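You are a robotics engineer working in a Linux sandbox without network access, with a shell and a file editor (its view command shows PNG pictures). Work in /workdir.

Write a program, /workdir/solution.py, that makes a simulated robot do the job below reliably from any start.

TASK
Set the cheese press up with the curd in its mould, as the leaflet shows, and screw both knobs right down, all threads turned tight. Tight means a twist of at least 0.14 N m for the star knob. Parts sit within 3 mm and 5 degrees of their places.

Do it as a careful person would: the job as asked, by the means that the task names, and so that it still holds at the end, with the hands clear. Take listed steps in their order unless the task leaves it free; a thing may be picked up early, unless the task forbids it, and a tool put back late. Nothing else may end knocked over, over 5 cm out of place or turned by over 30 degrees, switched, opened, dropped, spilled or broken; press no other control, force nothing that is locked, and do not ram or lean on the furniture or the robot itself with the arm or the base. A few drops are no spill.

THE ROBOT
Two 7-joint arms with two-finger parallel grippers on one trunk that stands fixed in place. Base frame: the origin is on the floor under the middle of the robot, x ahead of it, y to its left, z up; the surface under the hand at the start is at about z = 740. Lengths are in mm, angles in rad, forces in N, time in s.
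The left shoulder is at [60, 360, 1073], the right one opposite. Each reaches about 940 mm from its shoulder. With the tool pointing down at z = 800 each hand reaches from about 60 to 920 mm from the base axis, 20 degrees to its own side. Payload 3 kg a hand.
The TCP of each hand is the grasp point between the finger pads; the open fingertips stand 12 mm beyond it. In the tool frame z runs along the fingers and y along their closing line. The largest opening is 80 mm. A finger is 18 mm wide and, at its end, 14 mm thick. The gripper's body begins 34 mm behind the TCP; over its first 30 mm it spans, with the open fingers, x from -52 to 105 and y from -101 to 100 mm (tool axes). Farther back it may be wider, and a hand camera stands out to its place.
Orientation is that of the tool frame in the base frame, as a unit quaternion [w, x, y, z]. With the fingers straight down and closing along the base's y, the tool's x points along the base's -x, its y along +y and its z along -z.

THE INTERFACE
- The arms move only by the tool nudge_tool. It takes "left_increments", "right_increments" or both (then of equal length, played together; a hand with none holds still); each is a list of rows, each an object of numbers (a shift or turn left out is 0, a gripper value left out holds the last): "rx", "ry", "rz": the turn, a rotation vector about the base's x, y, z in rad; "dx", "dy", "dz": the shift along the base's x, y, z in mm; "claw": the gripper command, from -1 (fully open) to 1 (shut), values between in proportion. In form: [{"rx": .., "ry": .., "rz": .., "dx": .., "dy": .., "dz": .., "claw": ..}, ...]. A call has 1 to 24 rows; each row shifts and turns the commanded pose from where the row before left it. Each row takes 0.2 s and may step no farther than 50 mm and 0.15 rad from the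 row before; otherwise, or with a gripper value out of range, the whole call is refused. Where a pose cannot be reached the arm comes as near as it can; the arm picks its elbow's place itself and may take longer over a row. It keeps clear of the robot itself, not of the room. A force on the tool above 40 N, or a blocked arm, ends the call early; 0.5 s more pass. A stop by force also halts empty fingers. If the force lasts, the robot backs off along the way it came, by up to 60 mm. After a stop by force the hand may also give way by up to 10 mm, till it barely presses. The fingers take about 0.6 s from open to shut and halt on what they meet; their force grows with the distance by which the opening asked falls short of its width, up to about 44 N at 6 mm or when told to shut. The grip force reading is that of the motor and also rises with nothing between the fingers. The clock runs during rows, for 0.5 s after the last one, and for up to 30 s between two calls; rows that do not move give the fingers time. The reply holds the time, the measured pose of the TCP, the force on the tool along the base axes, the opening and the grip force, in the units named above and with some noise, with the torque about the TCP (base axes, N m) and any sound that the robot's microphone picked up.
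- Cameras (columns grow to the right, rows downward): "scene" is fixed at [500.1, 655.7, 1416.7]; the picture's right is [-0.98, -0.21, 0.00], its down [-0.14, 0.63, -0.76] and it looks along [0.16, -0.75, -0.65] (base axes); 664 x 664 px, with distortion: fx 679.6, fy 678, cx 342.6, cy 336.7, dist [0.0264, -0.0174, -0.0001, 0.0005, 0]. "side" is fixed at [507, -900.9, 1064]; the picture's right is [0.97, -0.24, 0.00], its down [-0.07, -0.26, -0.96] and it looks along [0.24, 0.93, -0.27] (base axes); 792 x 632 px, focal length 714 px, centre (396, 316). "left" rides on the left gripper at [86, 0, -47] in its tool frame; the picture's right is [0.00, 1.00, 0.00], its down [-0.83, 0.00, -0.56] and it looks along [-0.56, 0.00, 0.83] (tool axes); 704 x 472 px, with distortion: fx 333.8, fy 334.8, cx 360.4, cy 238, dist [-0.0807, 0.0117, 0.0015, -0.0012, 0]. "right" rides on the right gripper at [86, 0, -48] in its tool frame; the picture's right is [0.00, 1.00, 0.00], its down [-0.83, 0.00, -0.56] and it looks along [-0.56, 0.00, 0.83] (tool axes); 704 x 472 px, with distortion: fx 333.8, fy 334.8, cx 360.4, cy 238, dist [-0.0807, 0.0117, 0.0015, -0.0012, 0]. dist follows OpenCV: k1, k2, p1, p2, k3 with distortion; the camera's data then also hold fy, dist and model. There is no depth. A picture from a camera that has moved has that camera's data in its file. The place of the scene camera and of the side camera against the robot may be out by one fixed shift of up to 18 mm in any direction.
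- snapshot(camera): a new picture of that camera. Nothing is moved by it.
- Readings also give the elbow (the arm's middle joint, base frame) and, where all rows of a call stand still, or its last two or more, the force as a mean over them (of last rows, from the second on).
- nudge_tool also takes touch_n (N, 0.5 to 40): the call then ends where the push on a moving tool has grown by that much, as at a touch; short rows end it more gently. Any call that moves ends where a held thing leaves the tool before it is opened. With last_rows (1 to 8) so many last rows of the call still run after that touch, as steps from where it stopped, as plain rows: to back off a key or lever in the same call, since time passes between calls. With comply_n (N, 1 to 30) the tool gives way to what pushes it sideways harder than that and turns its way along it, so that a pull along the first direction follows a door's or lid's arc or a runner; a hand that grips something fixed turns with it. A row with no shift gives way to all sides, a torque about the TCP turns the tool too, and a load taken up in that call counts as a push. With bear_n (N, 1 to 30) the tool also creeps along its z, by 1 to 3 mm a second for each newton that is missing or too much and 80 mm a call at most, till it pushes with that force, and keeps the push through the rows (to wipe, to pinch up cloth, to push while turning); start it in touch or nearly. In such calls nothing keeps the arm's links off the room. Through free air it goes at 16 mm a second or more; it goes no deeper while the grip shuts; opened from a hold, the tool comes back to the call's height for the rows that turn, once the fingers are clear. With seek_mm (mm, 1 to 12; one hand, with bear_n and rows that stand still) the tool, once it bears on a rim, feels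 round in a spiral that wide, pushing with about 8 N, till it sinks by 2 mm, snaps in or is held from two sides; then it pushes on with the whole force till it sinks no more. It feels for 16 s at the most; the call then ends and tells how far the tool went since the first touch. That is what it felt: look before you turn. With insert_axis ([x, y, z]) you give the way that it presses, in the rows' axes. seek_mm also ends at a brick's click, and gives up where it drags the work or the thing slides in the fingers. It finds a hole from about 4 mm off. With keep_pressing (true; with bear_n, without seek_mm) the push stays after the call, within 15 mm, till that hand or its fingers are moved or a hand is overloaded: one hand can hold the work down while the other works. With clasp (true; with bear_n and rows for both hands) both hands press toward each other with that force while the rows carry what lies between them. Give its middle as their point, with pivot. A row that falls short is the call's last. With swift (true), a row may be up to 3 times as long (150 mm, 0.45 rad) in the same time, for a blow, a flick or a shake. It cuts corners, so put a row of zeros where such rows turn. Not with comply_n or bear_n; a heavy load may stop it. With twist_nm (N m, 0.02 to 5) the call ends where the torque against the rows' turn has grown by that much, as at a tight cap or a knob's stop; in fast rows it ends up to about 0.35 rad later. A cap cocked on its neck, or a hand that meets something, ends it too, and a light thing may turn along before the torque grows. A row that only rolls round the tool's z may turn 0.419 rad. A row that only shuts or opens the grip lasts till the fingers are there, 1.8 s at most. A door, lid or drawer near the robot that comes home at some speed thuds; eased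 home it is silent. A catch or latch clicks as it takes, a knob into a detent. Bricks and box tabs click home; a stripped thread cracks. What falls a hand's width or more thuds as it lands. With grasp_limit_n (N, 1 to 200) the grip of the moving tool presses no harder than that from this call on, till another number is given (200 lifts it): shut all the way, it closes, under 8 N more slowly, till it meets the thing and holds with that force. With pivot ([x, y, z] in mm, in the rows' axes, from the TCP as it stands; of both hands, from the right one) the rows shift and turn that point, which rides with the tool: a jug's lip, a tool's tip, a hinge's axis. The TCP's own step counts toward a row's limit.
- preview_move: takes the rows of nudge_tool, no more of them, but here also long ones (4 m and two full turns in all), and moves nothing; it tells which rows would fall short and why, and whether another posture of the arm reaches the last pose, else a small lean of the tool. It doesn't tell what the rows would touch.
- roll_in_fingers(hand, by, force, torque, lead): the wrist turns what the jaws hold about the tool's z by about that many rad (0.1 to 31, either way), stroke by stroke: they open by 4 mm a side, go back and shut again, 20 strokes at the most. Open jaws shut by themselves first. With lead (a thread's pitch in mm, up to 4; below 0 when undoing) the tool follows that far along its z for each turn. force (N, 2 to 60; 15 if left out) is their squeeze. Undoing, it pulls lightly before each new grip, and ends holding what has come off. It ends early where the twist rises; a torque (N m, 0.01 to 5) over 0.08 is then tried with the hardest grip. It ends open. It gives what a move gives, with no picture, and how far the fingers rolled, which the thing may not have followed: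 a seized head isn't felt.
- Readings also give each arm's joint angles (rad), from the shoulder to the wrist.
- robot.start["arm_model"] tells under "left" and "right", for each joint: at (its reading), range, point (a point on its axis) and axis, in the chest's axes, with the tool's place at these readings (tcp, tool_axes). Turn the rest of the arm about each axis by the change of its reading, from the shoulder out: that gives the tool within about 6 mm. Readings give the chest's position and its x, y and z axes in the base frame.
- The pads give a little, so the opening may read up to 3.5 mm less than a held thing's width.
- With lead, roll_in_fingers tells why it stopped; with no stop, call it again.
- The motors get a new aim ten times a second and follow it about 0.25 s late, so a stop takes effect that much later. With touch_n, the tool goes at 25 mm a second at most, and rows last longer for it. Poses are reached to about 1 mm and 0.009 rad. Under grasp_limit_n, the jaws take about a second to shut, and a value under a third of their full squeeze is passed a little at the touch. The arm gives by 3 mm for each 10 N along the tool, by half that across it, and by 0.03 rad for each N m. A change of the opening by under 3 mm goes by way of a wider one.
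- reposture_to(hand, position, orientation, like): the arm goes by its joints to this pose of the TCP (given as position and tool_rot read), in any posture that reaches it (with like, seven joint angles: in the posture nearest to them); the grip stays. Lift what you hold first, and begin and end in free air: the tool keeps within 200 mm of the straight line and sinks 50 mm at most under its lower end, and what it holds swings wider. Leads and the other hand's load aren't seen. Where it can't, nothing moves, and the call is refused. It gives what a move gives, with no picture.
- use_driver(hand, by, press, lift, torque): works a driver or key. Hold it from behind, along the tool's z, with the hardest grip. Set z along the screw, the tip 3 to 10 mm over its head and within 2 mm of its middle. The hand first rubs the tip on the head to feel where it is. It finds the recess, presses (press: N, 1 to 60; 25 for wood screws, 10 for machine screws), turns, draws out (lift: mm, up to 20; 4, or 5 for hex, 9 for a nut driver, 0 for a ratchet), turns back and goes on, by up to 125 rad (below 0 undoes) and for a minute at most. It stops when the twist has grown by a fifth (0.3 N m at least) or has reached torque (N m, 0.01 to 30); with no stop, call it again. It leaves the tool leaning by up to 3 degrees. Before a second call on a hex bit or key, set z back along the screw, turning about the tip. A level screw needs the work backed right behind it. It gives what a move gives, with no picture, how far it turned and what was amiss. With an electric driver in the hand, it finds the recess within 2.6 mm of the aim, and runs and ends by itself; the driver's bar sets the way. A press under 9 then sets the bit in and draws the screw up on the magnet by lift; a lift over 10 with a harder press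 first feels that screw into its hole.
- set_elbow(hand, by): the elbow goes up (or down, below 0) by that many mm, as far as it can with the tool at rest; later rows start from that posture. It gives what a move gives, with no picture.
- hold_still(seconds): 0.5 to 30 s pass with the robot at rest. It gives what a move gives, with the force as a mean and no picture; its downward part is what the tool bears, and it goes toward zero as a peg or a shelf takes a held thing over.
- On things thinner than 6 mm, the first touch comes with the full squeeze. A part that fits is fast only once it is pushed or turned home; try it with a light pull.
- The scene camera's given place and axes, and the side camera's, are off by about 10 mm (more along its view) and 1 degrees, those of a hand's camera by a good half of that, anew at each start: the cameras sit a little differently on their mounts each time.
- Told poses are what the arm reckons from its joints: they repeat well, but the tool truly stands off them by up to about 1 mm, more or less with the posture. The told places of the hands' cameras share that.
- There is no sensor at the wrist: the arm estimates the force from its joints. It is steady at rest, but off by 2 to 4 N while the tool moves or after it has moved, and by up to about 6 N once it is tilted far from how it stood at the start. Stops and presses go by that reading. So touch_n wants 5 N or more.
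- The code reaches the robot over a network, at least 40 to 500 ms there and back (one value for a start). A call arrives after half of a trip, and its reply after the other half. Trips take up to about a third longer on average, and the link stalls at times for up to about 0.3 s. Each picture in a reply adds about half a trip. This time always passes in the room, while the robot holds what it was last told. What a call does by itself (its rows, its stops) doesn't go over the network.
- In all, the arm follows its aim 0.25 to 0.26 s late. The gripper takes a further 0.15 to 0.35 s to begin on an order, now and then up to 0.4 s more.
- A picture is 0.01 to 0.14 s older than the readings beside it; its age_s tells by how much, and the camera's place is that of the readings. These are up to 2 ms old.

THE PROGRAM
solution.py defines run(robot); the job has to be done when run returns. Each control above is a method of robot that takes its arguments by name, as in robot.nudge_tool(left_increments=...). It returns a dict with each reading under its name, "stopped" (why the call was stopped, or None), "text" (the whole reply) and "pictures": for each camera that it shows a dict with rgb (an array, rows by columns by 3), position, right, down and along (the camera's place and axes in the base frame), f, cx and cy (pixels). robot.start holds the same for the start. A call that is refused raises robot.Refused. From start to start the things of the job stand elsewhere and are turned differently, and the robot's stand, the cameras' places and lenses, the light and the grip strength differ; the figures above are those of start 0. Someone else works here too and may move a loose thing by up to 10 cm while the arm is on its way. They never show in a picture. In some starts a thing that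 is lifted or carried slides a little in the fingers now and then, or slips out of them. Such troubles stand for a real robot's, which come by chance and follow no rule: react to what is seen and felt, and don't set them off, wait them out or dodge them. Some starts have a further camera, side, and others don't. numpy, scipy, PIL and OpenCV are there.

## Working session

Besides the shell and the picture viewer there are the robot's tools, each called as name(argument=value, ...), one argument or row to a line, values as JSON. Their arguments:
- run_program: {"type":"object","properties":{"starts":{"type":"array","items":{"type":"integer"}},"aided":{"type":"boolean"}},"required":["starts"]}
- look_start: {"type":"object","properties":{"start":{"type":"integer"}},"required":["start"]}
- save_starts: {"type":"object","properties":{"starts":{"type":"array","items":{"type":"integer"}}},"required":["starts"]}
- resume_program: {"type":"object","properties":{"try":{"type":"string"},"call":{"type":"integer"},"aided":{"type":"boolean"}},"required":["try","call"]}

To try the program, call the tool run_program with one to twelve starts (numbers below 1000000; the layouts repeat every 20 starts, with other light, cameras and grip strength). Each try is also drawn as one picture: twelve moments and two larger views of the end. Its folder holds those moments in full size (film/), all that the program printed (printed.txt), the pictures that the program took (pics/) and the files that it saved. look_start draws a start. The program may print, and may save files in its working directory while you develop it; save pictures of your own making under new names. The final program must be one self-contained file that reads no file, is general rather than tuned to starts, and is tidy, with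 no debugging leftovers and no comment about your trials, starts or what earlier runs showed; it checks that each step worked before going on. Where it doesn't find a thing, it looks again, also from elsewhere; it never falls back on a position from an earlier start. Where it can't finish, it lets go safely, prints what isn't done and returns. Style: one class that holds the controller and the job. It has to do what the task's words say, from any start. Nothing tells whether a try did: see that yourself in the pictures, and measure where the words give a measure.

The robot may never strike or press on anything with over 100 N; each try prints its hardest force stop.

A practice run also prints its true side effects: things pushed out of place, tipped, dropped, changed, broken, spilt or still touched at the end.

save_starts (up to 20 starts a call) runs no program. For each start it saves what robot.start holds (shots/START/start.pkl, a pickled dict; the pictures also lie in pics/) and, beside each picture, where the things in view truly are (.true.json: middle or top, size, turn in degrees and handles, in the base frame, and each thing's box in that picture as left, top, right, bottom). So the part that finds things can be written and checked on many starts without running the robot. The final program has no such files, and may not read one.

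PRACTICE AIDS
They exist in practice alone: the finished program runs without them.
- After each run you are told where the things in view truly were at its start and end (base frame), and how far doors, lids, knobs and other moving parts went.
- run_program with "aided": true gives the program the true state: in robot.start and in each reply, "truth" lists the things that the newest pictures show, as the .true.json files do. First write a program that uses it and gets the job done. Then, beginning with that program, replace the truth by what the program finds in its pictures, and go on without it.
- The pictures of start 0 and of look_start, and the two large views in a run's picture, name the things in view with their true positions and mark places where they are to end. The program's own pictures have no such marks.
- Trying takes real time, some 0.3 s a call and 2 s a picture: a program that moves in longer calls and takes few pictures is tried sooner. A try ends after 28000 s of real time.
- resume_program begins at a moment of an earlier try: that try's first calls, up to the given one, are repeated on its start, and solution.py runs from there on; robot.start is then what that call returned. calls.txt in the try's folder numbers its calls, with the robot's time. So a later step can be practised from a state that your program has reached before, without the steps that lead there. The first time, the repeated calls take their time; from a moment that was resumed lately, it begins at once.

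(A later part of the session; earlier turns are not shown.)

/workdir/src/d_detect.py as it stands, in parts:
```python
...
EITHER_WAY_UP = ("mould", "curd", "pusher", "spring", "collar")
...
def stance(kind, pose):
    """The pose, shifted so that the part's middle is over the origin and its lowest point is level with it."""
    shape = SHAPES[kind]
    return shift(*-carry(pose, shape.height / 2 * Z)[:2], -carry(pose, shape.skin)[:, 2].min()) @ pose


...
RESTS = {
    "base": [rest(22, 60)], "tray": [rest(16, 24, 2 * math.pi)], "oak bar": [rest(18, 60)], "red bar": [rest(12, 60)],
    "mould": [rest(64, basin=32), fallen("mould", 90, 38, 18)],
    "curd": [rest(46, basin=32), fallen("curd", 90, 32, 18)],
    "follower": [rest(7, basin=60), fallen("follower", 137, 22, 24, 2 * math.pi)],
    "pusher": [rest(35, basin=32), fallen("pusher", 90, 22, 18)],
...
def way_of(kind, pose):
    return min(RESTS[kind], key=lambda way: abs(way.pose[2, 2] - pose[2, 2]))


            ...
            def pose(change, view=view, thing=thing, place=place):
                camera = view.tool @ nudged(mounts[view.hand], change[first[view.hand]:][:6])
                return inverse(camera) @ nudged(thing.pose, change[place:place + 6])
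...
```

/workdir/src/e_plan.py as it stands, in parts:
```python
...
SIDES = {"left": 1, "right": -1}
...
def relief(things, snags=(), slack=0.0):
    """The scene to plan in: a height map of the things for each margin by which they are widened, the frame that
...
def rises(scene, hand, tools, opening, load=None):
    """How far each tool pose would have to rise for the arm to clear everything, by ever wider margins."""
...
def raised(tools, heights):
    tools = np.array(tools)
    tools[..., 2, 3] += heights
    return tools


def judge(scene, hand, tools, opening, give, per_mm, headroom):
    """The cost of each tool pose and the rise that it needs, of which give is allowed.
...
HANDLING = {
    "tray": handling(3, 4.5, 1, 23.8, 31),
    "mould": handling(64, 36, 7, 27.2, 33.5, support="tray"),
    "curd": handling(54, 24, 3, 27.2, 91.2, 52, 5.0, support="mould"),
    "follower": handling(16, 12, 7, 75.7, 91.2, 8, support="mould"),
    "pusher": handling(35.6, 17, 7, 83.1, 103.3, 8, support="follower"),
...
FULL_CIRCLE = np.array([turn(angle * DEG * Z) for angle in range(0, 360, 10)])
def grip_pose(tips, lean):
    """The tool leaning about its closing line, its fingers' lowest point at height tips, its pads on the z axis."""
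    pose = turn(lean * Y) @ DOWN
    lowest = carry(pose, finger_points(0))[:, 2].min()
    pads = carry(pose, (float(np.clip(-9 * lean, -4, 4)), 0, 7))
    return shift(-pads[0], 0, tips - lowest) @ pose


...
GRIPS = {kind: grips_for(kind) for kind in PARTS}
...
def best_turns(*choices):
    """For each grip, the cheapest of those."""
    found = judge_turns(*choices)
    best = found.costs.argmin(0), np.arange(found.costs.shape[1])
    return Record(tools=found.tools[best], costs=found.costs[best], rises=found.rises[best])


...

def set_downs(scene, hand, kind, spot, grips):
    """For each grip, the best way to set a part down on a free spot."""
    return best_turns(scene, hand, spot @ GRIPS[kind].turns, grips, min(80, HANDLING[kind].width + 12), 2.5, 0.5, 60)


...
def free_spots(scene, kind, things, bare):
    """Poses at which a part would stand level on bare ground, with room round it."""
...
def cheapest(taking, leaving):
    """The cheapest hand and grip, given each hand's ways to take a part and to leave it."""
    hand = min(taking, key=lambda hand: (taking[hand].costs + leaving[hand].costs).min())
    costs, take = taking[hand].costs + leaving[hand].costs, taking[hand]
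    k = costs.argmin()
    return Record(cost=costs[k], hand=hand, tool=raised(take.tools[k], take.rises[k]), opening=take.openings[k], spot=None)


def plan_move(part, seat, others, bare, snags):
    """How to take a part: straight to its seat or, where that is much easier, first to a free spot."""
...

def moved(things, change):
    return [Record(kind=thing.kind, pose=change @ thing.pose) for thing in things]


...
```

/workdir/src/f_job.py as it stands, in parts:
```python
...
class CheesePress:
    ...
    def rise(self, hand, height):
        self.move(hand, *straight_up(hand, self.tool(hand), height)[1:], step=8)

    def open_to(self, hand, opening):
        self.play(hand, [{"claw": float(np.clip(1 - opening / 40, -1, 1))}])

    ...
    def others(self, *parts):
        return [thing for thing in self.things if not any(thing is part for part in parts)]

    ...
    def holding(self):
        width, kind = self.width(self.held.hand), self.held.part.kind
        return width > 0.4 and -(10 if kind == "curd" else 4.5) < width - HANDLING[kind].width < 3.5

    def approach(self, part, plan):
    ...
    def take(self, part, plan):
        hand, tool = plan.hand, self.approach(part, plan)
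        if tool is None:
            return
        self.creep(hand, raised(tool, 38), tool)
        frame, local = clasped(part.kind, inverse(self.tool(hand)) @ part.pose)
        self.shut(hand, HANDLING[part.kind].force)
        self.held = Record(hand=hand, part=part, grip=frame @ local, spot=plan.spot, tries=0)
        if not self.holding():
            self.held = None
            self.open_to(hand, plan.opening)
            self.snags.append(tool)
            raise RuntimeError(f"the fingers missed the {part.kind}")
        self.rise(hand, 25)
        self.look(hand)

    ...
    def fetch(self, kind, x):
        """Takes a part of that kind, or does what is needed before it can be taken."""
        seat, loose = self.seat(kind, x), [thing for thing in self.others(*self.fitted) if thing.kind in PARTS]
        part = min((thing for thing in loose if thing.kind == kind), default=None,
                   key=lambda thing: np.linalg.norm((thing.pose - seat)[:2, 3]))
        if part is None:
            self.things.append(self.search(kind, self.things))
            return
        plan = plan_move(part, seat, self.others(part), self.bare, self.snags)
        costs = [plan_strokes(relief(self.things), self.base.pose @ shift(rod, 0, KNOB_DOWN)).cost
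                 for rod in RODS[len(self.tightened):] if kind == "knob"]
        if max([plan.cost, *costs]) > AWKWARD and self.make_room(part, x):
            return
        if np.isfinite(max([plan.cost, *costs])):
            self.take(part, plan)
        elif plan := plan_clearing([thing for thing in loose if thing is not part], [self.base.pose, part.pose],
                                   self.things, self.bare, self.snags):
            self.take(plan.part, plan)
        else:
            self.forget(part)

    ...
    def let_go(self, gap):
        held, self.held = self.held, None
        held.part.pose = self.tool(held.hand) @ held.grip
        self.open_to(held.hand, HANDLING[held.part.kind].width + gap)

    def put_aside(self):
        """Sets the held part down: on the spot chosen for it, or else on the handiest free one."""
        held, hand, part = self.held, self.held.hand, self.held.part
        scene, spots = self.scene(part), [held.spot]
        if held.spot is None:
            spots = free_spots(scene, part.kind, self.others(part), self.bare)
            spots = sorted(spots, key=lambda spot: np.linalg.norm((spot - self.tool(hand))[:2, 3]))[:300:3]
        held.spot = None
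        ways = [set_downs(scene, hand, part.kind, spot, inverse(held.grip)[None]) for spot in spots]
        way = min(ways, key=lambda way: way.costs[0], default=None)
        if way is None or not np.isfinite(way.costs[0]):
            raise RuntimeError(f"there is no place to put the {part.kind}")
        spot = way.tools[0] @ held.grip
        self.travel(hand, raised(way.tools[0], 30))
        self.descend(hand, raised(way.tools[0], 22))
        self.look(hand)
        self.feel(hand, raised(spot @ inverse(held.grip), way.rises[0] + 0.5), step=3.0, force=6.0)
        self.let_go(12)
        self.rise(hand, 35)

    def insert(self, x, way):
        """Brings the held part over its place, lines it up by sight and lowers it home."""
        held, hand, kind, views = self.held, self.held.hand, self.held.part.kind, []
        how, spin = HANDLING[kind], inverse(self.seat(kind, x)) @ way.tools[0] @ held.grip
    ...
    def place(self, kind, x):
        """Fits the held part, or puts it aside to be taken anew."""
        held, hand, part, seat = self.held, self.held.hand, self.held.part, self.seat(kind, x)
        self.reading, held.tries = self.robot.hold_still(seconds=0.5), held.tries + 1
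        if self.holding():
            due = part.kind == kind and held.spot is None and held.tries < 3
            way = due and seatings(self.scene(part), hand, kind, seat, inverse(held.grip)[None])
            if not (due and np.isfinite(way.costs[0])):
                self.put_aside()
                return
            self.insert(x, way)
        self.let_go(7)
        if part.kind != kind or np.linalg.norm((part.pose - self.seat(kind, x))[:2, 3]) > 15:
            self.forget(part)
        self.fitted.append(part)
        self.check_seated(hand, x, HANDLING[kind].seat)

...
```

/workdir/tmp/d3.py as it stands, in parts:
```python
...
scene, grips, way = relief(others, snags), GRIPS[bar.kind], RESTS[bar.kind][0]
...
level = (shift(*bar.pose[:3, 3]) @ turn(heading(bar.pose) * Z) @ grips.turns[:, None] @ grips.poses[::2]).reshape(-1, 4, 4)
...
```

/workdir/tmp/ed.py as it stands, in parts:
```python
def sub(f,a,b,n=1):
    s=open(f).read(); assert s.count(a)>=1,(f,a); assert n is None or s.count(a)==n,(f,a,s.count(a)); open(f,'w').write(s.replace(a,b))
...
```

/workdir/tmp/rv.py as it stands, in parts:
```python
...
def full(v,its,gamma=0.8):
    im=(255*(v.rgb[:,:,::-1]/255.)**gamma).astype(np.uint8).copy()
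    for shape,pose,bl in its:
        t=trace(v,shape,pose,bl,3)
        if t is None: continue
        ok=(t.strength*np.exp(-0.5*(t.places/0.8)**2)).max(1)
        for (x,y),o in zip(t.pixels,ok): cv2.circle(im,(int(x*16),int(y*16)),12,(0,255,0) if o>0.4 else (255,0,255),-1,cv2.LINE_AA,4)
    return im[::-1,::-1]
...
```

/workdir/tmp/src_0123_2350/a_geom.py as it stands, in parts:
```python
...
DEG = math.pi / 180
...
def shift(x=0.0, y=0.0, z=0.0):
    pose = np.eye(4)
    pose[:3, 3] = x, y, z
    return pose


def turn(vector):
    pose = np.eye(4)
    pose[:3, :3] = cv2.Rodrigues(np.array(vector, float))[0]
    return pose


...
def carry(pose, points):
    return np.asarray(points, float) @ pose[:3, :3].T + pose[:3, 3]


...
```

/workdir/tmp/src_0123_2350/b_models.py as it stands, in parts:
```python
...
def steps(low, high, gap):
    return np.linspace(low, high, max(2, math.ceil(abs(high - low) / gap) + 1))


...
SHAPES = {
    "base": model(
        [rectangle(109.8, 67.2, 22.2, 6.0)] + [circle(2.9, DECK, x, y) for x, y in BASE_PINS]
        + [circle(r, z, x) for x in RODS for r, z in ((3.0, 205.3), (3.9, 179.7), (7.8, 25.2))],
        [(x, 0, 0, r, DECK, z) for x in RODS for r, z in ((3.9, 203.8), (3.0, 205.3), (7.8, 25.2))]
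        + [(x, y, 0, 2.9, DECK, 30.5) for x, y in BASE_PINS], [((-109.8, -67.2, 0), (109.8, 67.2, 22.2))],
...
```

```bash
cd /workdir && cat src/c_vision.py src/z_debug.py
```

```text
# ---------------------------------------------------------------- fitting models to pictures

CAMERA_MOUNT = shift(86, 0, -47.5) @ turn(-0.5973 * Y) @ turn(math.pi / 2 * Z)
OPPONENT = np.array([[1 / 3, 1 / 3, 1 / 3], [0.9, -0.9, 0.0], [0.35, 0.35, -0.7]], np.float32)


def make_view(hand, picture, position, opening):
    """A picture in brightness and two colour channels, with the pose of the tool that took it."""
    axes = np.array([picture["right"], picture["down"], picture["along"]], float).T
    tool = shift(*position)
    tool[:3, :3] = Rotation.from_matrix(axes @ CAMERA_MOUNT[:3, :3].T).as_matrix()
    image = cv2.transform(np.asarray(picture["rgb"], np.float32), OPPONENT)
    image[..., 1:] = cv2.GaussianBlur(image[..., 1:], (0, 0), 0.7)
    return Record(hand=hand, tool=tool, opening=opening, image=image, camera=tool @ CAMERA_MOUNT, load=[],
                  focus=np.array([picture["f"], picture.get("fy", picture["f"])]),
                  centre=np.array([picture["cx"], picture["cy"]]),
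                  dist=np.array(picture.get("dist", np.zeros(5)), float))


def project(view, points):
    """Pixels of points given in the camera's frame."""
    depth = np.maximum(points[..., 2], 1.0)
    x, y = np.clip(points[..., 0] / depth, -2, 2), np.clip(points[..., 1] / depth, -2, 2)
    k1, k2, p1, p2, k3 = view.dist
    r2 = x * x + y * y
    radial = 1 + r2 * (k1 + r2 * (k2 + r2 * k3))
    return np.stack([x * radial + 2 * p1 * x * y + p2 * (r2 + 2 * x * x),
                     y * radial + 2 * p2 * x * y + p1 * (r2 + 2 * y * y)], -1) * view.focus + view.centre


def in_picture(view, pixels, margin=4):
    rows, columns = view.image.shape[:2]
    return ((pixels[..., 0] > margin) & (pixels[..., 0] < columns - 1 - margin)
            & (pixels[..., 1] > margin) & (pixels[..., 1] < rows - 1 - margin))


def sample(view, pixels):
    return cv2.remap(view.image, pixels.astype(np.float32), None, cv2.INTER_LINEAR, borderMode=cv2.BORDER_REPLICATE)


def hidden(shape, points, eye, grown=-0.15):
    """Which points the shape hides from the eye; all three are in the shape's frame."""
    ray = eye - points
    length = np.linalg.norm(ray, axis=1)
    ray = ray / length[:, None]
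    ray[np.abs(ray) < 1e-9] = 1e-9
    blocked = np.zeros(len(points), bool)
    for low, high in shape.boxes:
        a, b = (low - grown - points) / ray, (high + grown - points) / ray
        blocked |= np.minimum(np.maximum(a, b).min(1), length) > np.maximum(np.minimum(a, b).max(1), 0) + 0.2
    flat = np.maximum((ray[:, :2] ** 2).sum(1), 1e-12)
    for x, y, bore, outer, low, high in shape.tubes:
        offset = points[:, :2] - (x, y)
        middle = -(offset * ray[:, :2]).sum(1) / flat
        miss = (offset ** 2).sum(1) - middle ** 2 * flat
        half = np.sqrt(np.maximum((outer + grown) ** 2 - miss, 0) / flat)
        a, b = (low - grown - points[:, 2]) / ray[:, 2], (high + grown - points[:, 2]) / ray[:, 2]
        enter = np.maximum(np.maximum(np.minimum(a, b), middle - half), 0)
        leave = np.minimum(np.minimum(np.maximum(a, b), middle + half), length)
        inside = leave - enter
        if bore > 0:
            half = np.sqrt(np.maximum((bore - grown) ** 2 - miss, 0) / flat)
            inside -= np.maximum(np.minimum(leave, middle + half) - np.maximum(enter, middle - half), 0)
        blocked |= inside > 0.2
    if shape.wire is not None:
        middles = shape.wire[:, :3]
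        ahead = ray @ middles.T - (ray * points).sum(1, keepdims=True)
        apart = (points ** 2).sum(1, keepdims=True) - 2 * points @ middles.T + (middles ** 2).sum(1)
        blocked |= ((ahead > 0) & (apart - ahead ** 2 < (WIRE + grown) ** 2)).any(1)
    return blocked


def edges_from(shape, eye):
    """The shape's sharp edges and the outlines of its round walls, as they stand for this eye."""
    found = [shape.edges]
    if shape.wire is not None:
        across = WIRE * unit(np.cross(shape.wire[:, 3:], eye - shape.wire[:, :3]))
        found += [shape.wire + np.c_[side * across, 0 * across] for side in (-1, 1)]
    for x, y, radius, low, high in shape.walls:
        bearing = math.atan2(eye[1] - y, eye[0] - x)
        spread = math.acos(min(1.0, radius / max(math.hypot(eye[0] - x, eye[1] - y), 1e-6)))
        for angle in (bearing - spread, bearing + spread) if spread > 0.3 else ():
            foot = (x + radius * math.cos(angle), y + radius * math.sin(angle))
            found.append(line((*foot, low), (*foot, high), max(1.0, (high - low) / 20)))
    return np.vstack(found)


def trace(view, shape, pose, blockers, reach):
    """Looks across each visible edge of the shape for edges in the picture, up to reach pixels off.
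    pose is the shape's, and blockers are (shape, pose) pairs, all in the camera's frame."""
    eye = inverse(pose)[:3, 3]
    edges = edges_from(shape, eye)
    edges = edges[~hidden(shape, edges[:, :3], eye)]
    points = carry(pose, edges[:, :3])
    pixels = project(view, points)
    along = project(view, points + 0.1 * edges[:, 3:] @ pose[:3, :3].T) - pixels
    scale = np.linalg.norm(along, axis=1) * points[:, 2] / (0.1 * view.focus[0])
    keep = in_picture(view, pixels) & (points[:, 2] > 20) & (scale > 0.3)
    for other, where in blockers:
        back = inverse(where)
        keep &= ~hidden(other, carry(back, points), back[:3, 3], 0.4)
    if keep.sum() < 6:
        return None
    pixels, along = pixels[keep], unit(along[keep])
    normals = along[:, ::-1] * (1, -1)
    offsets = np.arange(-reach - 1, reach + 1.01, 0.5)
    grid = pixels[:, None] + offsets[:, None] * normals[:, None]
    profile = sum(sample(view, grid + side * along[:, None]) for side in (-0.9, 0.0, 0.9)) / 3
    slope = np.linalg.norm(profile[:, 3:] - profile[:, :-3], axis=2) / 1.5
    contrast = slope / (0.5 * (profile[:, 3:, 0] + profile[:, :-3, 0]) + 30)
    left, middle, right = slope[:, :-2], slope[:, 1:-1], slope[:, 2:]
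    nearby = cv2.dilate(slope, np.ones((1, 11), np.uint8))[:, 1:-1]
    strength = contrast[:, 1:-1] ** 2
    strength = strength / (strength + 0.03 ** 2) * ((middle > left) & (middle >= right) & (middle > 0.35 * nearby))
    places = offsets[2:-3] + 0.25 + 0.25 * (right - left) / np.maximum(2 * middle - left - right, 1e-6)
    best = np.argsort(-strength, axis=1)[:, :6]
    return Record(points=edges[keep, :3], pixels=pixels, normals=normals, reach=reach,
                  places=np.take_along_axis(places, best, 1), strength=np.take_along_axis(strength, best, 1))


def linearise(sights, change, reach):
    """Traces every sight, and gives how far each edge point moves across its edge for each parameter."""
    traces = []
    for sight in sights:
        pose = sight.pose(change)
        found = trace(sight.view, sight.shape, pose, sight.blockers, reach)
        if found is None:
            continue
        found.rates = np.zeros((len(found.points), len(change)))
        for k in sight.depends:
            moved = carry(sight.pose(change + 1e-4 * np.eye(len(change))[k]), found.points)
            found.rates[:, k] = ((project(sight.view, moved) - found.pixels) * found.normals).sum(1) / 1e-4
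        traces.append(found)
    if not traces:
        return None
    joined = {key: np.vstack([getattr(t, key) for t in traces]) for key in ("rates", "places", "strength")}
    weights = np.concatenate([np.full(len(t.points), min(1.0, 40 / len(t.points))) for t in traces])
    return Record(weights=weights, **joined)


def agreement(traced, step, width):
    """For each edge point and picture edge near it, how well they meet after a step of the parameters."""
    misses = (traced.rates @ step)[:, None] - traced.places
    return misses, traced.strength * np.exp(-0.5 * (misses / width) ** 2)


def search(sights, change, spread, reach):
    """A random search for the parameters that lay most edge points on picture edges."""
    draws = np.random.default_rng(0).standard_normal((5, 700, len(change)))
    for scale, width in ((1.0, 1.6), (0.4, 1.2)):
        traced = linearise(sights, change, reach)
        if traced is None:
            break
        offsets = np.arange(-reach, reach + 0.01, 0.5)
        table = (traced.strength[:, :, None] * np.exp(-0.5 * ((offsets - traced.places[:, :, None]) / width) ** 2))
        table = np.pad(table.max(1) - 0.5 * table.max(1).mean(1, keepdims=True), ((0, 0), (1, 1)))
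        seeds, rows = np.zeros((1, len(change))), np.arange(len(table))
        for draw, narrowing in zip(draws, (0.7, 0.35, 0.2, 0.1, 0.05)):
            steps = np.vstack([seeds, np.resize(seeds, draw.shape) + draw * spread * scale * narrowing])
            cells = np.clip(np.rint(2 * (steps @ traced.rates.T + reach) + 1), 0, table.shape[1] - 1).astype(int)
            score = table[rows, cells].mean(1) - 0.004 * (((change + steps) / spread) ** 2).sum(1)
            seeds = steps[np.argsort(-score)[:max(1, int(60 * narrowing))]]
        change = change + seeds[0]
    return change


def fit(sights, spread, reach=0, change=None):
    """Fits parameters, each known to about its spread, so that the models' edges meet the pictures'.
    Gives them and the share of the visible edge points that then lie on an edge."""
    spread = np.maximum(np.array(spread, float), 1e-6)
    change = np.zeros(len(spread)) if change is None else change
    if reach:
        change = search(sights, change, spread, reach)
    for widths in ((2.0, 1.5, 1.2, 1.0), (1.0, 0.8, 0.7, 0.6), (0.6, 0.6, 0.6)):
        traced = linearise(sights, change, 5)
        if traced is None:
            return change, 0.0
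        step = np.zeros(len(spread))
        for width in widths:
            misses, meets = agreement(traced, step, width)
            shares = meets / (meets.sum(1, keepdims=True) + 0.15) * (traced.weights / (0.6 * width) ** 2)[:, None]
            normal = traced.rates.T @ (traced.rates * shares.sum(1, keepdims=True)) + np.diag(spread ** -2.0)
            step -= np.linalg.solve(normal, traced.rates.T @ (shares * misses).sum(1) + (change + step) / spread ** 2)
        change = change + step
    return change, float(agreement(traced, step, 0.8)[1].max(1).sum() / (len(traced.places) + 3))


def fit_widely(sights, spread, tries, enough, reach=12):
    """Fits from several starting points, until one gives a good enough share. Gives the best."""
    seeds = np.random.default_rng(1).uniform(-1.8, 1.8, (tries, len(spread))) * spread
    best = None
    for seed in seeds * np.minimum(1, np.arange(tries) / 4)[:, None]:
        found = fit(sights, spread, reach, seed)
        if best is None or found[1] > best[1] + 0.02:
            best = found
        if best[1] >= enough:
            break
    return best


def pad_sight(view, mount, first=0):
    """The finger pads in a view; six parameters from the first on move the camera on its mount."""
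    return Record(view=view, shape=pad_marks(view.opening), blockers=[], depends=range(first, first + 6),
                  pose=lambda change: inverse(nudged(mount, change[first:first + 6])))


def mount_from_pads(views):
    """How a camera sits on its hand, by where it sees the finger pads."""
    sights, found = [pad_sight(view, CAMERA_MOUNT) for view in views], []
    for size, tries in ((5, 60), (9, 300), (15, 1200)):
        spread = np.array([size, 0.7 * size, size, 0.007, 0.007, 0.007])
        found.append(fit(sights, spread, 0, fit_widely(sights[::2], spread, tries, 0.85, 16)[0]))
        if found[-1][1] > 0.8:
            break
    return nudged(CAMERA_MOUNT, max(found, key=lambda entry: entry[1])[0])


# ---------------------------------------------------------------- practice only
import pickle, time, traceback, copy, base64, zlib
np.set_printoptions(suppress=True, precision=2, linewidth=220)
_LOG = open("log.txt", "w")
_D = Record(calls=0, job=None, looks=[], t0=time.process_time())


def _log(*a):
    print(f"[{_D.calls}]", *a, file=_LOG, flush=True)


def _fmt(pose):
    return f"{pose[:3, 3].round(1)} h{heading(pose) / DEG:.1f} t{angle_between(pose[:3, 2], Z) / DEG:.1f}"


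def _dif(a, b):
    d = difference(a, b)
    return f"{d[:3].round(2)}{(d[3:] / DEG).round(1)}"


class _Spy:
    def __init__(self, robot):
        self.robot, self.start, self.Refused = robot, robot.start, robot.Refused

    def __getattr__(self, name):
        def call(**k):
            try:
                r = getattr(self.robot, name)(**k)
            except self.Refused as e:
                _log("  ! REFUSED", name, e)
                raise
            _D.calls += 1
            if name == "reposture_to":
                h = k["hand"]
                _log("  reposture", h, np.array(_D.job.reading[h + "_joint angles"]), "->", np.array(r[h + "_joint angles"]), "want", np.array(k["like"]), f"dt {r['time'] - _D.job.reading['time']:.1f}", np.subtract(r[h + "_position"], k["position"]))
            if "twist_nm" in k:
                h = "left" if "left_increments" in k else "right"
                _log("      stroke", len(k[h + "_increments"]), r[h + "_position"], "F", r[h + "_contact_force"], "T", r[h + "_ft_torque"], "w", r[h + "_grip_width"])
            extra = [l for l in r.get("text", "").split("\n") if not l.startswith(("left", "right", "chest", "time"))]
            if name not in ("snapshot",) and (r.get("stopped") or any("heard" in l for l in extra)):
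                h = "left" if "left_increments" in k or k.get("hand") == "left" else "right"
                _log("  !", name, r.get("stopped"), [l for l in extra if "heard" in l], r[h + "_position"], "F", r[h + "_contact_force"], "w", r[h + "_grip_width"])
            return r
        return call


def _wrapf(name, say):
    f = globals()[name]

    def g(*a, **k):
        r = f(*a, **k)
        _log("   ", name, say(r, *a, **k))
        return r
    globals()[name] = g


def _wrapm(name, before=None, after=None):
    f = getattr(CheesePress, name)

    def g(self, *a, **k):
        if before:
            before(self, *a, **k)
        r = f(self, *a, **k)
        if after:
            after(self, r, *a, **k)
        return r
    setattr(CheesePress, name, g)


def _state(self):
    return copy.deepcopy({k: v for k, v in vars(self).items() if k not in ("robot", "reading", "bare", "lookouts")})


def _looked(self, view, hand):
    _D.looks.append(dict(call=_D.calls, view={k: v for k, v in vars(view).items() if k != "image"}, state=_state(self)))


def _arrived(self, r, hand, *poses, **k):
    e = difference(poses[-1], self.tool(hand))
    if (np.linalg.norm(e[:3]) > 2 or np.linalg.norm(e[3:]) > 0.02) and not self.reading["stopped"]:
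        a = posture(hand, poses[-1][None])
        _log("  short", hand, _dif(poses[-1], self.tool(hand)), "goal", poses[-1][:3, 3], "stretch", a.stretch, "roll", a.roll, "q", self.reading[hand + "_joint angles"])


def _surveyed(self, r):
    for t in self.things:
        _log("   ", t.kind, _fmt(t.pose), f"{t.share:.2f} {t.colour:.2f}")
    for h, m in self.mounts.items():
        _log("   ", h, _dif(CAMERA_MOUNT, m))
    cv2.imwrite("bare.png", self.bare.reshape(MAP_SIZE).astype(np.uint8) * 255)


_settle = settle
_wrapf("fit_held", lambda r, view, kind, grip: f"{kind} {r[1]:.2f} {_dif(grip, r[0])}")
_wrapf("fit_standing", lambda r, views, kind, pose, *a, **k: f"{kind} n{len(views)} {r[1]:.2f} {_dif(pose, r[0])}")
_wrapf("fit_rod_tops", lambda r, views, base, rods: f"{r[1]:.2f} {_dif(base, r[0])}")
_wrapf("plan_move", lambda r, part, *a, **k: f"{part.kind} {r.hand} cost {r.cost:.1f} lean {math.asin(np.clip((inverse(part.pose) @ r.tool)[2, 0], -1, 1)) / DEG:.0f} open {r.opening} spot {None if r.spot is None else _fmt(r.spot)}")
_wrapf("detect", lambda r, kind, *a, **k: f"{kind} " + "; ".join(f"{_fmt(t.pose)} {t.share:.2f} {t.colour:.2f}" for t in r)) if False else None
_wrapf("settle", lambda t, kind, pose, views, *a: f"{t.kind} n{len(views)} {_fmt(t.pose)} {t.share:.2f} {t.colour:.2f}")
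_wrapf("sure", lambda r, t: f"{t.kind} {_fmt(t.pose)} {t.share:.2f} {t.colour:.2f} {r}")
_wrapm("look", after=_looked)
_wrapm("move", after=_arrived)
_wrapm("feel", after=_arrived)
_wrapm("survey", after=_surveyed)
_wrapm("shut", after=lambda self, r, hand, force: _log("    shut w", self.width(hand), "g", self.reading[hand + "_grip_force"]))
_wrapm("stroke", after=lambda self, r, hand, knob, angle: _log("    stroked", np.round(r, 2), "after open", self.reading[hand + "_position"], self.width(hand), self.reading[hand + "_contact_force"], "knob", _fmt(knob.pose)))
_wrapm("let_go", before=lambda self, gap: _log("    let go", _fmt(inverse(self.base.pose) @ self.tool(self.held.hand) @ self.held.grip), "F", self.reading[self.held.hand + "_contact_force"]))
_wrapm("next_leg", before=lambda self: (_log(f"== {(STEPS + [('end', 0)])[len(self.fitted)]} held={bool(self.held)} t={self.reading['time']} cpu={time.process_time() - _D.t0:.0f}"), _D.looks.append(dict(call=_D.calls, state=_state(self)))))
for _n in ("insert", "put_aside", "drag", "tow", "screw_down", "check_seated"):
    _wrapm(_n, before=lambda self, *a, _n=_n: _log("  " + _n))
_wrapm("search", before=lambda self, kind, *a: _log("  search", kind))
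_wrapf("plan_tow", lambda r, *a: r and f"{r.hand} {r.x} cost {r.cost:.1f} {_dif(a[0][0].pose, r.path[-1] @ a[0][0].pose)}")
_wrapf("plan_drag", lambda r, *a: r and f"{r.hand} {r.path[-1][:2, 3]}")
_wrapf("plan_clearing", lambda r, *a: r and f"{r.part.kind} {r.hand} {_fmt(r.spot)}")
_print = print


def print(*a, **k):
    if "file" not in k:
        _log("PRINT", *a)
    _print(*a, **k)


def run(robot):
    job = _D.job = CheesePress(_Spy(robot))
    try:
        _main(job) if "_main" in globals() else job.run()
    except BaseException:
        print(traceback.format_exc()[-1500:])
    finally:
        _log("end t", job.reading["time"], "cpu", time.process_time() - _D.t0)
        pickle.dump(dict(looks=_D.looks, bare=None if job.bare is None else np.packbits(job.bare)), open("looks.pkl", "wb"))
```

```bash
cd /workdir && cat tmp/det3.py && cat tmp/e7.py && cat tmp/ed.py && ls runs | tail -30 | tr '\n' ' ' && cat tmp/rv.py
```

```text
from rv import *
from fing import NAME
import time
def sweeps(s,run='015'):
    D=load_run(f'{run}_start{s}'); calls=[l['call'] for l in D['looks'] if 'view' in l][-16:]
    V=[get(D,c) for c in calls]; S=V[0][1]
    T=[t for t in pickle.load(open(D['dir']+'/truth.pkl','rb')) if t['name'] in NAME]
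    return [v for v,_ in V],S,T
if __name__=='__main__':
  for s in [int(a) for a in sys.argv[1:]]:
    V,S,T=sweeps(s); G=[t for t in S.things if t.kind not in PARTS]
    for t in T:
        k=NAME[t['name']]
        if k not in PARTS or t['centre'][2]<700 or len(RESTS[k])<2: continue
        c=np.array(t['centre'],float)
        oth=G+[Record(kind=NAME[o['name']],pose=shift(*np.array(o['centre'])-SHAPES[NAME[o['name']]].height/2*Z)) for o in T if o is not t and NAME[o['name']]==k]
        out=[]; t0=time.time()
        views=V[:4] if c[1]>0 else V[4:8]
        for w in range(len(RESTS[k])):
            f=detect(k,views,1,oth,w,(0,BOARD,DECK))
            out.append('-' if not f else f"{np.linalg.norm(carry(f[0].pose,SHAPES[k].height/2*Z)-c):.0f}mm {f[0].share:.2f}/{f[0].colour:.2f}"+('*' if sure(f[0]) else ''))
        print(s,k,c,'tilt',t['tilt'],' | '.join(out),'%.0fs'%(time.time()-t0),flush=True)


def _drop(job, part, rng):
    plan = None
    scene = relief(job.things, job.snags)
    taking = {hand: picks(scene, hand, part.kind, part.pose) for hand in SIDES}
    plan = cheapest(taking, {hand: Record(costs=0) for hand in SIDES})
    if plan.cost > 14:
        return
    for _ in range(2):
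        if not job.held:
            job.take(part, plan)
    if not job.held:
        return
    hand = plan.hand
    if part.kind == "curd" and HANDLING["curd"].force > 5:
        job.put_aside()
        return
    spots = [s for s in free_spots(job.scene(part), "tray", job.others(part), job.bare) if s[0, 3] > 620 and s[1, 3] * SIDES[hand] > 0]
    if not spots:
        spots = [part.pose]
    spot = spots[rng.integers(len(spots))]
    height = rng.uniform(90, 220)
    goal = shift(*spot[:2, 3], TABLE + height) @ turn(heading(job.tool(hand) @ DOWN) * Z) @ DOWN
    way = unit(job.base.pose[:3, 3] * (1, 1, 0) - spot[:3, 3] * (1, 1, 0))
    job.travel(hand, shift(*-40 * way) @ goal)
    job.descend(hand, shift(*-40 * way) @ goal)
    job.play(hand, [{"dx": 15 * way[0], "dy": 15 * way[1], "claw": -1.0}] * 4)
    _log("DROPPED", part.kind, spot[:2, 3], "from", height)
    job.held = None
    job.things = job.others(part)
    job.things.append(Record(kind="mould", pose=shift(*spot[:2, 3], TABLE)) if part.kind in ("mould", "curd", "tray") else Record(kind="collar", pose=shift(*spot[:2, 3], TABLE)))
    job.rise(hand, 40)


def _main(job):
    seed = int(job.reading["left_position"][0] * 10)
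    rng = np.random.default_rng(seed)
    job.survey()
    HANDLING["curd"].force = {0: 15.0}.get(seed % 6, 4.5)
    _log("curd force", HANDLING["curd"].force)
    parts = [t for t in job.things if t.kind in PARTS]
    for part in sorted(parts, key=lambda t: SHAPES[t.kind].height):
        job.attempt(lambda: _drop(job, part, rng))
        job.held = None
    snap, seen = job.robot.snapshot, {}

    def snapshot(**k):
        r = snap(**k)
        for t in r.get("truth", []):
            seen.setdefault((t["name"], tuple(t["centre"])), t)
        return r
    job.robot.snapshot = snapshot
    for offset in OTHER_LOOKOUTS[:2]:
        for hand in SIDES:
            job.sweep_table(hand, offset)
    pickle.dump(list(seen.values()), open("truth.pkl", "wb"))
def sub(f,a,b,n=1):
    s=open(f).read(); assert s.count(a)>=1,(f,a); assert n is None or s.count(a)==n,(f,a,s.count(a)); open(f,'w').write(s.replace(a,b))
B='src/b_models.py'; C='src/c_vision.py'; D='src/d_detect.py'; E='src/e_plan.py'; F='src/f_job.py'; ZZ='src/z_debug.py'
011_start47 011_start49 012_start40 012_start46 012_start49 013_start40 013_start43 013_start46 013_start49 014_start61 014_start62 014_start64 014_start66 014_start68 014_start71 014_start72 014_start74 014_start76 014_start77 014_start78 014_start79 015_start60 015_start61 015_start62 015_start69 015_start77 015_start79 016_start61 016_start77 016_start79 from dev import *
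import json
def load_run(run):
    d=glob.glob(f'/workdir/runs/{run}*')[0]; D=pickle.load(open(d+'/looks.pkl','rb')); D['dir']=d
    if D['bare'] is not None: D['bare']=np.unpackbits(D['bare'])[:MAP_SIZE.prod()]>0
    return D
def get(D,call):
    LL=[l for l in D['looks'] if 'view' in l]; k=[l['call'] for l in LL].index(call); L=LL[k]; v=Record(**L['view'])
    F=sorted([f for f in glob.glob(f"{D['dir']}/pics/*.png") if f.endswith(('left.png','right.png'))],key=lambda f:int(os.path.basename(f).split('_')[0])); f=F[len(F)-len(LL)+k]
    v.rgb=cv2.imread(f)[:,:,::-1]; im=cv2.transform(np.asarray(v.rgb,np.float32),OPPONENT); im[...,1:]=cv2.GaussianBlur(im[...,1:],(0,0),0.7); v.image=im
    return v,Record(**L['state'])
def state(D,call):
    return Record(**[l for l in D['looks'] if l['call']<=call][-1]['state'])
def items(v,S,only=None):
    back=inverse(v.camera); T=[]
    for t in S.things:
        pose=v.tool@S.held.grip if S.held and t is S.held.part else t.pose
        if only is None or t.kind in only: T.append((SHAPES[t.kind],back@pose))
    return [(s,p,[fingers_in(v)]+[o for o in T if o[1] is not p]) for s,p in T]
def full(v,its,gamma=0.8):
    im=(255*(v.rgb[:,:,::-1]/255.)**gamma).astype(np.uint8).copy()
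    for shape,pose,bl in its:
        t=trace(v,shape,pose,bl,3)
        if t is None: continue
        ok=(t.strength*np.exp(-0.5*(t.places/0.8)**2)).max(1)
        for (x,y),o in zip(t.pixels,ok): cv2.circle(im,(int(x*16),int(y*16)),12,(0,255,0) if o>0.4 else (255,0,255),-1,cv2.LINE_AA,4)
    return im[::-1,::-1]
if __name__=='__main__':
    D=load_run(sys.argv[1]); ims=[]
    for a in sys.argv[2:]:
        raw=a.endswith('r'); v,S=get(D,int(a.rstrip('r'))); ims.append(full(v,[] if raw else items(v,S)))
    grid(ims,'tmp/m1.png',min(2,len(ims)),1.0 if len(ims)<=4 else 0.75)
```

```bash
cd /workdir && grep -h -B3 "heard\|leaves\|left the" runs/01[0-4]_start*/log.txt | grep -v "fit_\|stroke" | cut -c1-220 | grep -A0 "  !" | head -50
```

```text
[83]   ! nudge_tool stopped in row 1 (left hand): the held thing left the tool; the commanded pose is now the measured one [] [807.2, 262.9, 854.8] F [-1.3, -0.8, 1.6] w 0.0
--
[651]   ! nudge_tool stopped in row 13 (right hand): the held thing left the tool; the commanded pose is now the measured one [] [734.0, -51.3, 949.0] F [5.6, 5.5, -2.1] w 0.0
--
[114]   ! nudge_tool stopped in row 4 (left hand): the held thing left the tool; the commanded pose is now the measured one [] [674.7, 427.3, 819.5] F [0.3, 0.4, -1.1] w 46.0
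--
[116]   ! nudge_tool stopped in row 9 (right hand): the held thing left the tool; the commanded pose is now the measured one [] [767.6, -159.3, 953.4] F [4.1, 0.6, -0.2] w 0.0
--
[107]   ! nudge_tool stopped in row 7 (right hand): the held thing left the tool; the commanded pose is now the measured one [] [718.7, -125.3, 948.8] F [5.6, 1.2, -2.1] w 7.8
--
[111]   ! nudge_tool stopped in row 5 (right hand): the held thing left the tool; the commanded pose is now the measured one [] [721.1, -138.7, 951.6] F [5.4, -0.1, -1.4] w 0.0
--
[115]   ! nudge_tool stopped in row 1 (left hand): the held thing left the tool; the commanded pose is now the measured one [] [571.2, 250.9, 787.7] F [-0.6, 0.6, 1.3] w 51.1
--
[116]   ! nudge_tool stopped in row 4 (left hand): the held thing left the tool; the commanded pose is now the measured one [] [571.2, 251.3, 812.1] F [1.0, 1.3, 0.8] w 38.5
--
[147]   ! nudge_tool stopped in row 4 (left hand): the held thing left the tool; the commanded pose is now the measured one [] [569.6, 250.3, 813.2] F [0.6, 0.0, 0.4] w 38.0
--
[118]   ! nudge_tool stopped in row 4 (left hand): the held thing left the tool; the commanded pose is now the measured one [] [682.2, 342.1, 820.1] F [-1.6, 1.6, 0.7] w 38.8
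--
[645]   ! nudge_tool stopped in row 4 (right hand): the held thing left the tool; the commanded pose is now the measured one [] [649.6, -396.2, 790.9] F [1.7, -3.2, -1.3] w 0.0
--
[282]   ! nudge_tool stopped in row 15 (right hand): the held thing left the tool; the commanded pose is now the measured one [] [601.3, -135.3, 958.1] F [1.0, 0.0, -1.2] w 0.0
--
[51]   ! nudge_tool stopped in row 4 (left hand): the held thing left the tool; the commanded pose is now the measured one [] [634.9, 216.2, 796.3] F [0.9, -1.2, 0.6] w 0.0
--
[82]   ! nudge_tool stopped in row 4 (left hand): the held thing left the tool; the commanded pose is now the measured one [] [638.5, 217.0, 795.8] F [0.1, -0.4, 1.4] w 0.0
--
[113]   ! nudge_tool stopped in row 4 (left hand): the held thing left the tool; the commanded pose is now the measured one [] [633.9, 219.9, 797.6] F [-1.3, -1.0, 1.5] w 0.0
--
[144]   ! nudge_tool stopped in row 4 (left hand): the held thing left the tool; the commanded pose is now the measured one [] [637.7, 219.8, 797.9] F [-1.5, 0.0, 0.3] w 0.0
--
[57]   ! nudge_tool stopped in row 2 (left hand): the held thing left the tool; the commanded pose is now the measured one [] [871.8, 322.4, 858.5] F [-0.2, 2.9, -0.8] w 0.0
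--
[124]   ! nudge_tool stopped in row 12 (right hand): the held thing left the tool; the commanded pose is now the measured one [] [685.0, -68.7, 973.9] F [0.5, 0.1, -1.3] w 0.0
--
[493]   ! nudge_tool stopped in row 3 (right hand): the held thing left the tool; the commanded pose is now the measured one [] [857.1, -218.6, 868.4] F [-0.1, -0.4, -1.8] w 0.0
--
[114]   ! nudge_tool stopped in row 4 (left hand): the held thing left the tool; the commanded pose is now the measured one [] [649.0, 522.7, 821.0] F [0.0, 0.2, 0.9] w 39.1
--
[480]   ! nudge_tool stopped in row 14 (right hand): the held thing left the tool; the commanded pose is now the measured one ['heard: thud'] [758.6, 133.2, 972.3] F [-1.0, -1.8, 0.0] w 0.0
--
[174]   ! nudge_tool stopped in row 4 (left hand): the held thing left the tool; the commanded pose is now the measured one [] [576.2, 270.2, 813.0] F [0.1, 0.6, 0.3] w 39.6
--
[205]   ! nudge_tool stopped in row 4 (left hand): the held thing left the tool; the commanded pose is now the measured one [] [575.8, 269.8, 807.3] F [-0.4, -0.1, 0.2] w 47.2
--
[675]   ! nudge_tool stopped in row 1 (left hand): the held thing left the tool; the commanded pose is now the measured one [] [602.2, -87.9, 950.0] F [0.9, 0.6, -1.4] w 34.6
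--
[114]   ! nudge_tool stopped in row 4 (left hand): the held thing left the tool; the commanded pose is now the measured one [] [677.0, 375.7, 820.9] F [0.5, 0.6, -1.4] w 35.3
```

```bash
cd /workdir && cp -r src tmp/src_0124_0015 && cat > tmp/p1.py <<'EOF'
exec(open('tmp/ed.py').read())
# planner
sub(E,'''def set_downs(scene, hand, kind, spot, grips):
    """For each grip, the best way to set a part down on a free spot."""
    return best_turns(scene, hand, spot @ GRIPS[kind].turns, grips, min(80, HANDLING[kind].width + 12), 2.5, 0.5, 60)
''','''def set_downs(scene, hand, kind, spot, grips, width=None):
    """For each grip, the best way to set a part down on a free spot."""
    opening = min(80, (width or HANDLING[kind].width) + 12)
    return best_turns(scene, hand, spot @ GRIPS[kind].turns, grips, opening, 2.5, 0.5, 60)
''')
sub(E,'''    return Record(cost=costs[k], hand=hand, tool=raised(take.tools[k], take.rises[k]), opening=take.openings[k], spot=None)
''','''    return Record(cost=costs[k], hand=hand, tool=raised(take.tools[k], take.rises[k]), opening=take.openings[k],
                  grip=k, spot=None, stance=shift(), width=None)
''')
sub(E,'''def moved(things, change):''','''def rim_grips(part):
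    """Tool poses that hold a fallen part across its widest rim, with the closing line level."""
    shape, found = SHAPES[part.kind], []
    rim = shape.skin[np.linalg.norm(shape.skin[:, :2], axis=1) > 0.95 * shape.radius, 2]
    lowest, inset = carry(part.pose, shape.skin)[:, 2].min(), min(6, np.ptp(rim) / 2)
    sides = part.pose @ FULL_CIRCLE[::3]
    for side in sides[np.abs(sides[:, 2, 1]) < 0.3]:
        for along, lean in itertools.product(np.unique(steps(rim.min() + inset, rim.max() - inset, 12)), range(-48, 49, 8)):
            x, y, z = carry(part.pose, along * Z)
            facing = turn(math.atan2(-side[0, 1], side[1, 1]) * Z)
            found.append(shift(x, y, lowest) @ facing @ grip_pose(max(1.5, z - lowest - 8), lean * DEG))
    return np.array(found)


def plan_righting(part, others, bare, snags):
    """How to take a fallen part and tip it, so that it comes to stand, or at least to lie more nearly so."""
    kind, width, tools = part.kind, 2 * SHAPES[part.kind].radius, rim_grips(part)
    scene, without, now = relief([part, *others], snags), relief(others, snags), way_of(kind, part.pose)
    ends = [(way.tip, way.basin) for way in RESTS[kind] if way.tip < now.tip]
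    ends += [(math.pi, basin) for _, basin in ends if kind in EITHER_WAY_UP]
    options = []
    for tool, (tip, basin), share, sign in itertools.product(tools, ends, (0, 0.35, 0.7, 1), (-1, 1)):
        aim = sign * (tip + math.copysign(share * basin, now.tip - tip))
        tipping = turn((aim - math.atan2(part.pose[:3, 2] @ np.cross(tool[:3, 1], Z), part.pose[2, 2])) * tool[:3, 1])
        if (tipping @ tool)[2, 2] < -0.55:
            options.append((tool, stance(kind, tipping @ part.pose), 6 * share ** 2 + 4 * math.sin(tip / 2) * (tip < 3)))
    tools, stances, extra = (np.array(column) for column in zip(*options))
    opening, taking, best = min(80, width + 14), {}, Record(cost=math.inf)
    for hand in SIDES:
        costs, needs = judge(scene, hand, tools, opening, 2, 1.0, 60)
        taking[hand] = Record(tools=tools, costs=costs + extra, rises=needs, openings=np.full(len(tools), opening))
    spots = [spot for spot in free_spots(without, "mould", others, bare) if spot[0, 3] > 600]
    for spot in sorted(spots, key=lambda spot: np.linalg.norm((spot - part.pose)[:2, 3]))[:60:6]:
        grips = stances @ inverse(part.pose) @ tools
        plan = cheapest(taking, {hand: set_downs(without, hand, kind, spot, grips, width) for hand in SIDES})
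        if plan.cost < best.cost - 1:
            best, plan.spot, plan.stance, plan.width = plan, spot, stances[plan.grip], width
    return best


def moved(things, change):''')
# job
sub(F,'''        width, kind = self.width(self.held.hand), self.held.part.kind
        return width > 0.4 and -(10 if kind == "curd" else 4.5) < width - HANDLING[kind].width < 3.5
''','''        width, squash = self.width(self.held.hand), 14 if self.held.part.kind == "curd" else 5.5
        return width > 0.4 and -squash < width - self.held.width < 3.5
''')
sub(F,'''        self.held = Record(hand=hand, part=part, grip=frame @ local, spot=plan.spot, tries=0)
''','''        self.held = Record(hand=hand, part=part, grip=frame @ local, width=plan.width or HANDLING[part.kind].width,
                           taken=tool, spot=plan.spot, stance=plan.stance, tries=0)
''')
sub(F,'''        self.open_to(held.hand, HANDLING[held.part.kind].width + gap)''','''        self.open_to(held.hand, held.width + gap)''')
sub(F,'''        ways = [set_downs(scene, hand, part.kind, spot, inverse(held.grip)[None]) for spot in spots]
''','''        ways = [set_downs(scene, hand, part.kind, spot, held.stance @ inverse(held.grip)[None], held.width) for spot in spots]
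''')
sub(F,'''        self.let_go(12)
        self.rise(hand, 35)
''','''        self.let_go(12)
        if held.stance[2, 2] < 0.999:  # It tips over by itself, and is looked for anew.
            self.things = self.others(part)
            self.reading = self.robot.hold_still(seconds=1)
        self.rise(hand, 35)
''')
sub(F,'''        plan = plan_move(part, seat, self.others(part), self.bare, self.snags)
''','''        if way_of(kind, part.pose).tip:
            plan = plan_righting(part, self.others(part), self.bare, self.snags)
        else:
            plan = plan_move(part, seat, self.others(part), self.bare, self.snags)
''')
sub(F,'''            self.insert(x, way)
        self.let_go(7)
''','''            self.insert(x, way)
        else:
            self.snags.append(held.taken)
        self.let_go(7)
''')
EOF
python3 tmp/p1.py && cat tmp/dev.py && cat tmp/plan1.py | head -80
```

```text
import sys,glob,pickle,os
sys.path.insert(0,'/workdir/tmp')
from pk import grid
for _f in sorted(glob.glob('/workdir/src/[a-y]_*.py')): exec(compile(open(_f).read(),_f,'exec'))
np.set_printoptions(suppress=True,precision=3,linewidth=200)
if 'CAMERA_MOUNT' not in globals():
    CAMERA_MOUNT=shift(86,0,-47.5); CAMERA_MOUNT[:3,:3]=Rotation.from_matrix(np.array([[0,1,0],[-0.8269,0,-0.5624],[-0.5624,0,0.8269]]).T).as_matrix()
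def loadv(f):
    r=pickle.load(open(f,'rb')); h,p=list(r['pictures'].items())[0]; st=r['read']
    v=make_view(h,p,st[h+'_position'],st[h+'_grip_width']); v.rgb=p['rgb']; v.f=f; v.told=np.array(p['position']); return v
def overlay(v,items,size=360,pad=12,box=None,gamma=0.75,raw=False):
    U=[]
    for shape,pose,bl in items:
        t=trace(v,shape,pose,bl,3)
        if t is not None:
            ok=(t.strength*np.exp(-0.5*(t.places/0.8)**2)).max(1); U.append(np.c_[t.pixels,ok])
    U=np.vstack(U) if U else np.array([[352,236,0.]])
    if box is None:
        lo=U[:,:2].min(0)-pad; hi=U[:,:2].max(0)+pad; c=(lo+hi)/2; s=(hi-lo).max()
    else: c=np.array(box[:2],float); s=box[2]
    k=size/s; A=np.array([[-k,0,size/2+k*c[0]],[0,-k,size/2+k*c[1]]])
    im=cv2.warpAffine((255*(v.rgb[:,:,::-1]/255.)**gamma).astype(np.uint8),A,(size,size),flags=cv2.INTER_CUBIC)
    if not raw:
      for x,y,o in U:
        q=A@[x,y,1]; cv2.circle(im,(int(q[0]*16),int(q[1]*16)),14,(0,255,0) if o>0.4 else (255,0,255),-1,cv2.LINE_AA,4)
    return im
def truth(s):
    import json
    th={}
    for c in ['left','right','scene','side']:
        for t in json.load(open(f'/workdir/shots/{s%20}/pics/000_{c}.true.json'))['things']:
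            if 'size' in t: th[(t['name'],tuple(t['centre']))]=t
    return list(th.values())
from fing import *
import time,sys
ORDER=[('tray',0),('mould',0),('curd',0),('follower',0),('pusher',0),('oak bar',0),('spring',-80),('spring',80),('red bar',0),('collar',-80),('collar',80),('knob',-80),('knob',80)]
def world(s):
    TP=tposes(s); sh={5:-100,3:-50,6:-50,11:-50,18:-100,7:100,13:100,14:200,15:100,8:50,10:50,19:50}.get(s,0)
    O=[Record(kind=k,pose=T) for k,T,t in TP if k not in PARTS]
    for t in O:
        if t.kind=='base': t.pose[2,3]=TABLE
    if not any(t.kind=='peg board' for t in O): O.append(Record(kind='peg board',pose=shift(750,-315+sh,740)@turn(-Z*math.pi/2)))
    if not any(t.kind=='square board' for t in O): O.append(Record(kind='square board',pose=shift(750,245+sh,740)))
    O.append(Record(kind='leaflet',pose=shift(905 if s==8 else 919,{0:-62,1:-21,2:-12,3:-63,4:-35,5:-152,6:-83,7:65,8:39,9:-22,10:17,11:-83}.get(s,-30+sh),741)@RESTS['leaflet'][0].pose))
    G=list(O)
    for k,T,t in TP:
        if k in PARTS: O.append(Record(kind=k,pose=resting(k,RESTS[k][0],T,G,(0,0))))
    bare=np.ones(MAP_SIZE,bool); bare[:520-380]=0; bare[:805-380,800+405+sh:]=0; bare[:,:800-620+sh]=0; bare[:,800+620+sh:]=0; bare[1040-380:]=0
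    return O,bare.ravel()
def simulate(O,bare):
    base=[t for t in O if t.kind=='base'][0]; out=[]; done=[]; ok=True
    for k,x in ORDER:
        o=k[:3]+':'
        for it in range(12):
            seat=base.pose@shift(x,0,HANDLING[k].seat)
            part=min([t for t in O if t.kind==k and not any(t is d for d in done)],key=lambda t:np.linalg.norm(t.pose[:2,3]-seat[:2,3])); oth=[t for t in O if t is not part]
            p=plan_move(part,seat,oth,bare,[]); g=inverse(part.pose)@p.tool
            if k=='knob':
                st=plan_strokes(relief(oth),base.pose@shift(x,0,KNOB_DOWN))
                if not np.isfinite(st.cost): p.cost=math.inf
            if p.cost>24:
                d=k.endswith('bar') and plan_drag(part,oth,bare,[])
                if d:
                    o+=f"DRAG{d.path[-1][:2,3].round()}n{len(d.path)}>"; part.pose=resting(k,RESTS[k][0],d.path[-1]@part.pose,oth,(0,0)); continue
                press=[base,*done]
                w=plan_tow(press,[r for r in RODS if k!='knob' or r>=x],part,seat,[t for t in oth if not any(t is d for d in press)],bare,[])
                if w:
                    new=w.path[-1]@base.pose; o+=f"TOW{w.hand[0]}{w.cost:.0f}{(new-base.pose)[:2,3].round()}{heading(w.path[-1])/DEG:.0f}>"
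                    for t in press: t.pose=w.path[-1]@t.pose
                    continue
                if not np.isfinite(p.cost):
                    c=plan_clearing([t for t in oth if t.kind in PARTS and not any(t is d for d in done)],[base.pose,part.pose],O,bare,[])
                    if c:
                        o+=f"CLEAR{c.part.kind[:3]}@{c.spot[0,3]:.0f},{c.spot[1,3]:.0f}>"; c.part.pose=c.spot; continue
                    o+='STUCK'; ok=False; break
            o+=f"{p.hand[0].upper()}{p.cost:.0f}"+(f"<{math.asin(g[2,0])/DEG:.0f}" if abs(g[2,0])>.01 else '')
            if p.spot is None: break
            part.pose=p.spot; o+=f"@{p.spot[0,3]:.0f},{p.spot[1,3]:.0f}>"
        else: o+='LOOP'; ok=False
        if p.spot is None and np.isfinite(p.cost):
            w=seatings(relief(oth),p.hand,k,seat,g[None])
            if w.rises[0]>1 and k=='oak bar': o+=f"d{w.rises[0]:.0f}"
            if k=='knob': o+=f"({st.hand[0]}{st.cost:.0f}<{math.asin(st.grip[2,0])/DEG:.0f},{(st.high-st.low)/DEG:.0f})"
        part.pose=seat; done.append(part); out.append(o)
    return ok,' '.join(out)
if __name__=='__main__':
  for s in [int(a) for a in sys.argv[1:]] or range(20):
    t0=time.time(); ok,o=simulate(*world(s))
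    print(s,'%.0fs'%(time.time()-t0),o,flush=True)
```

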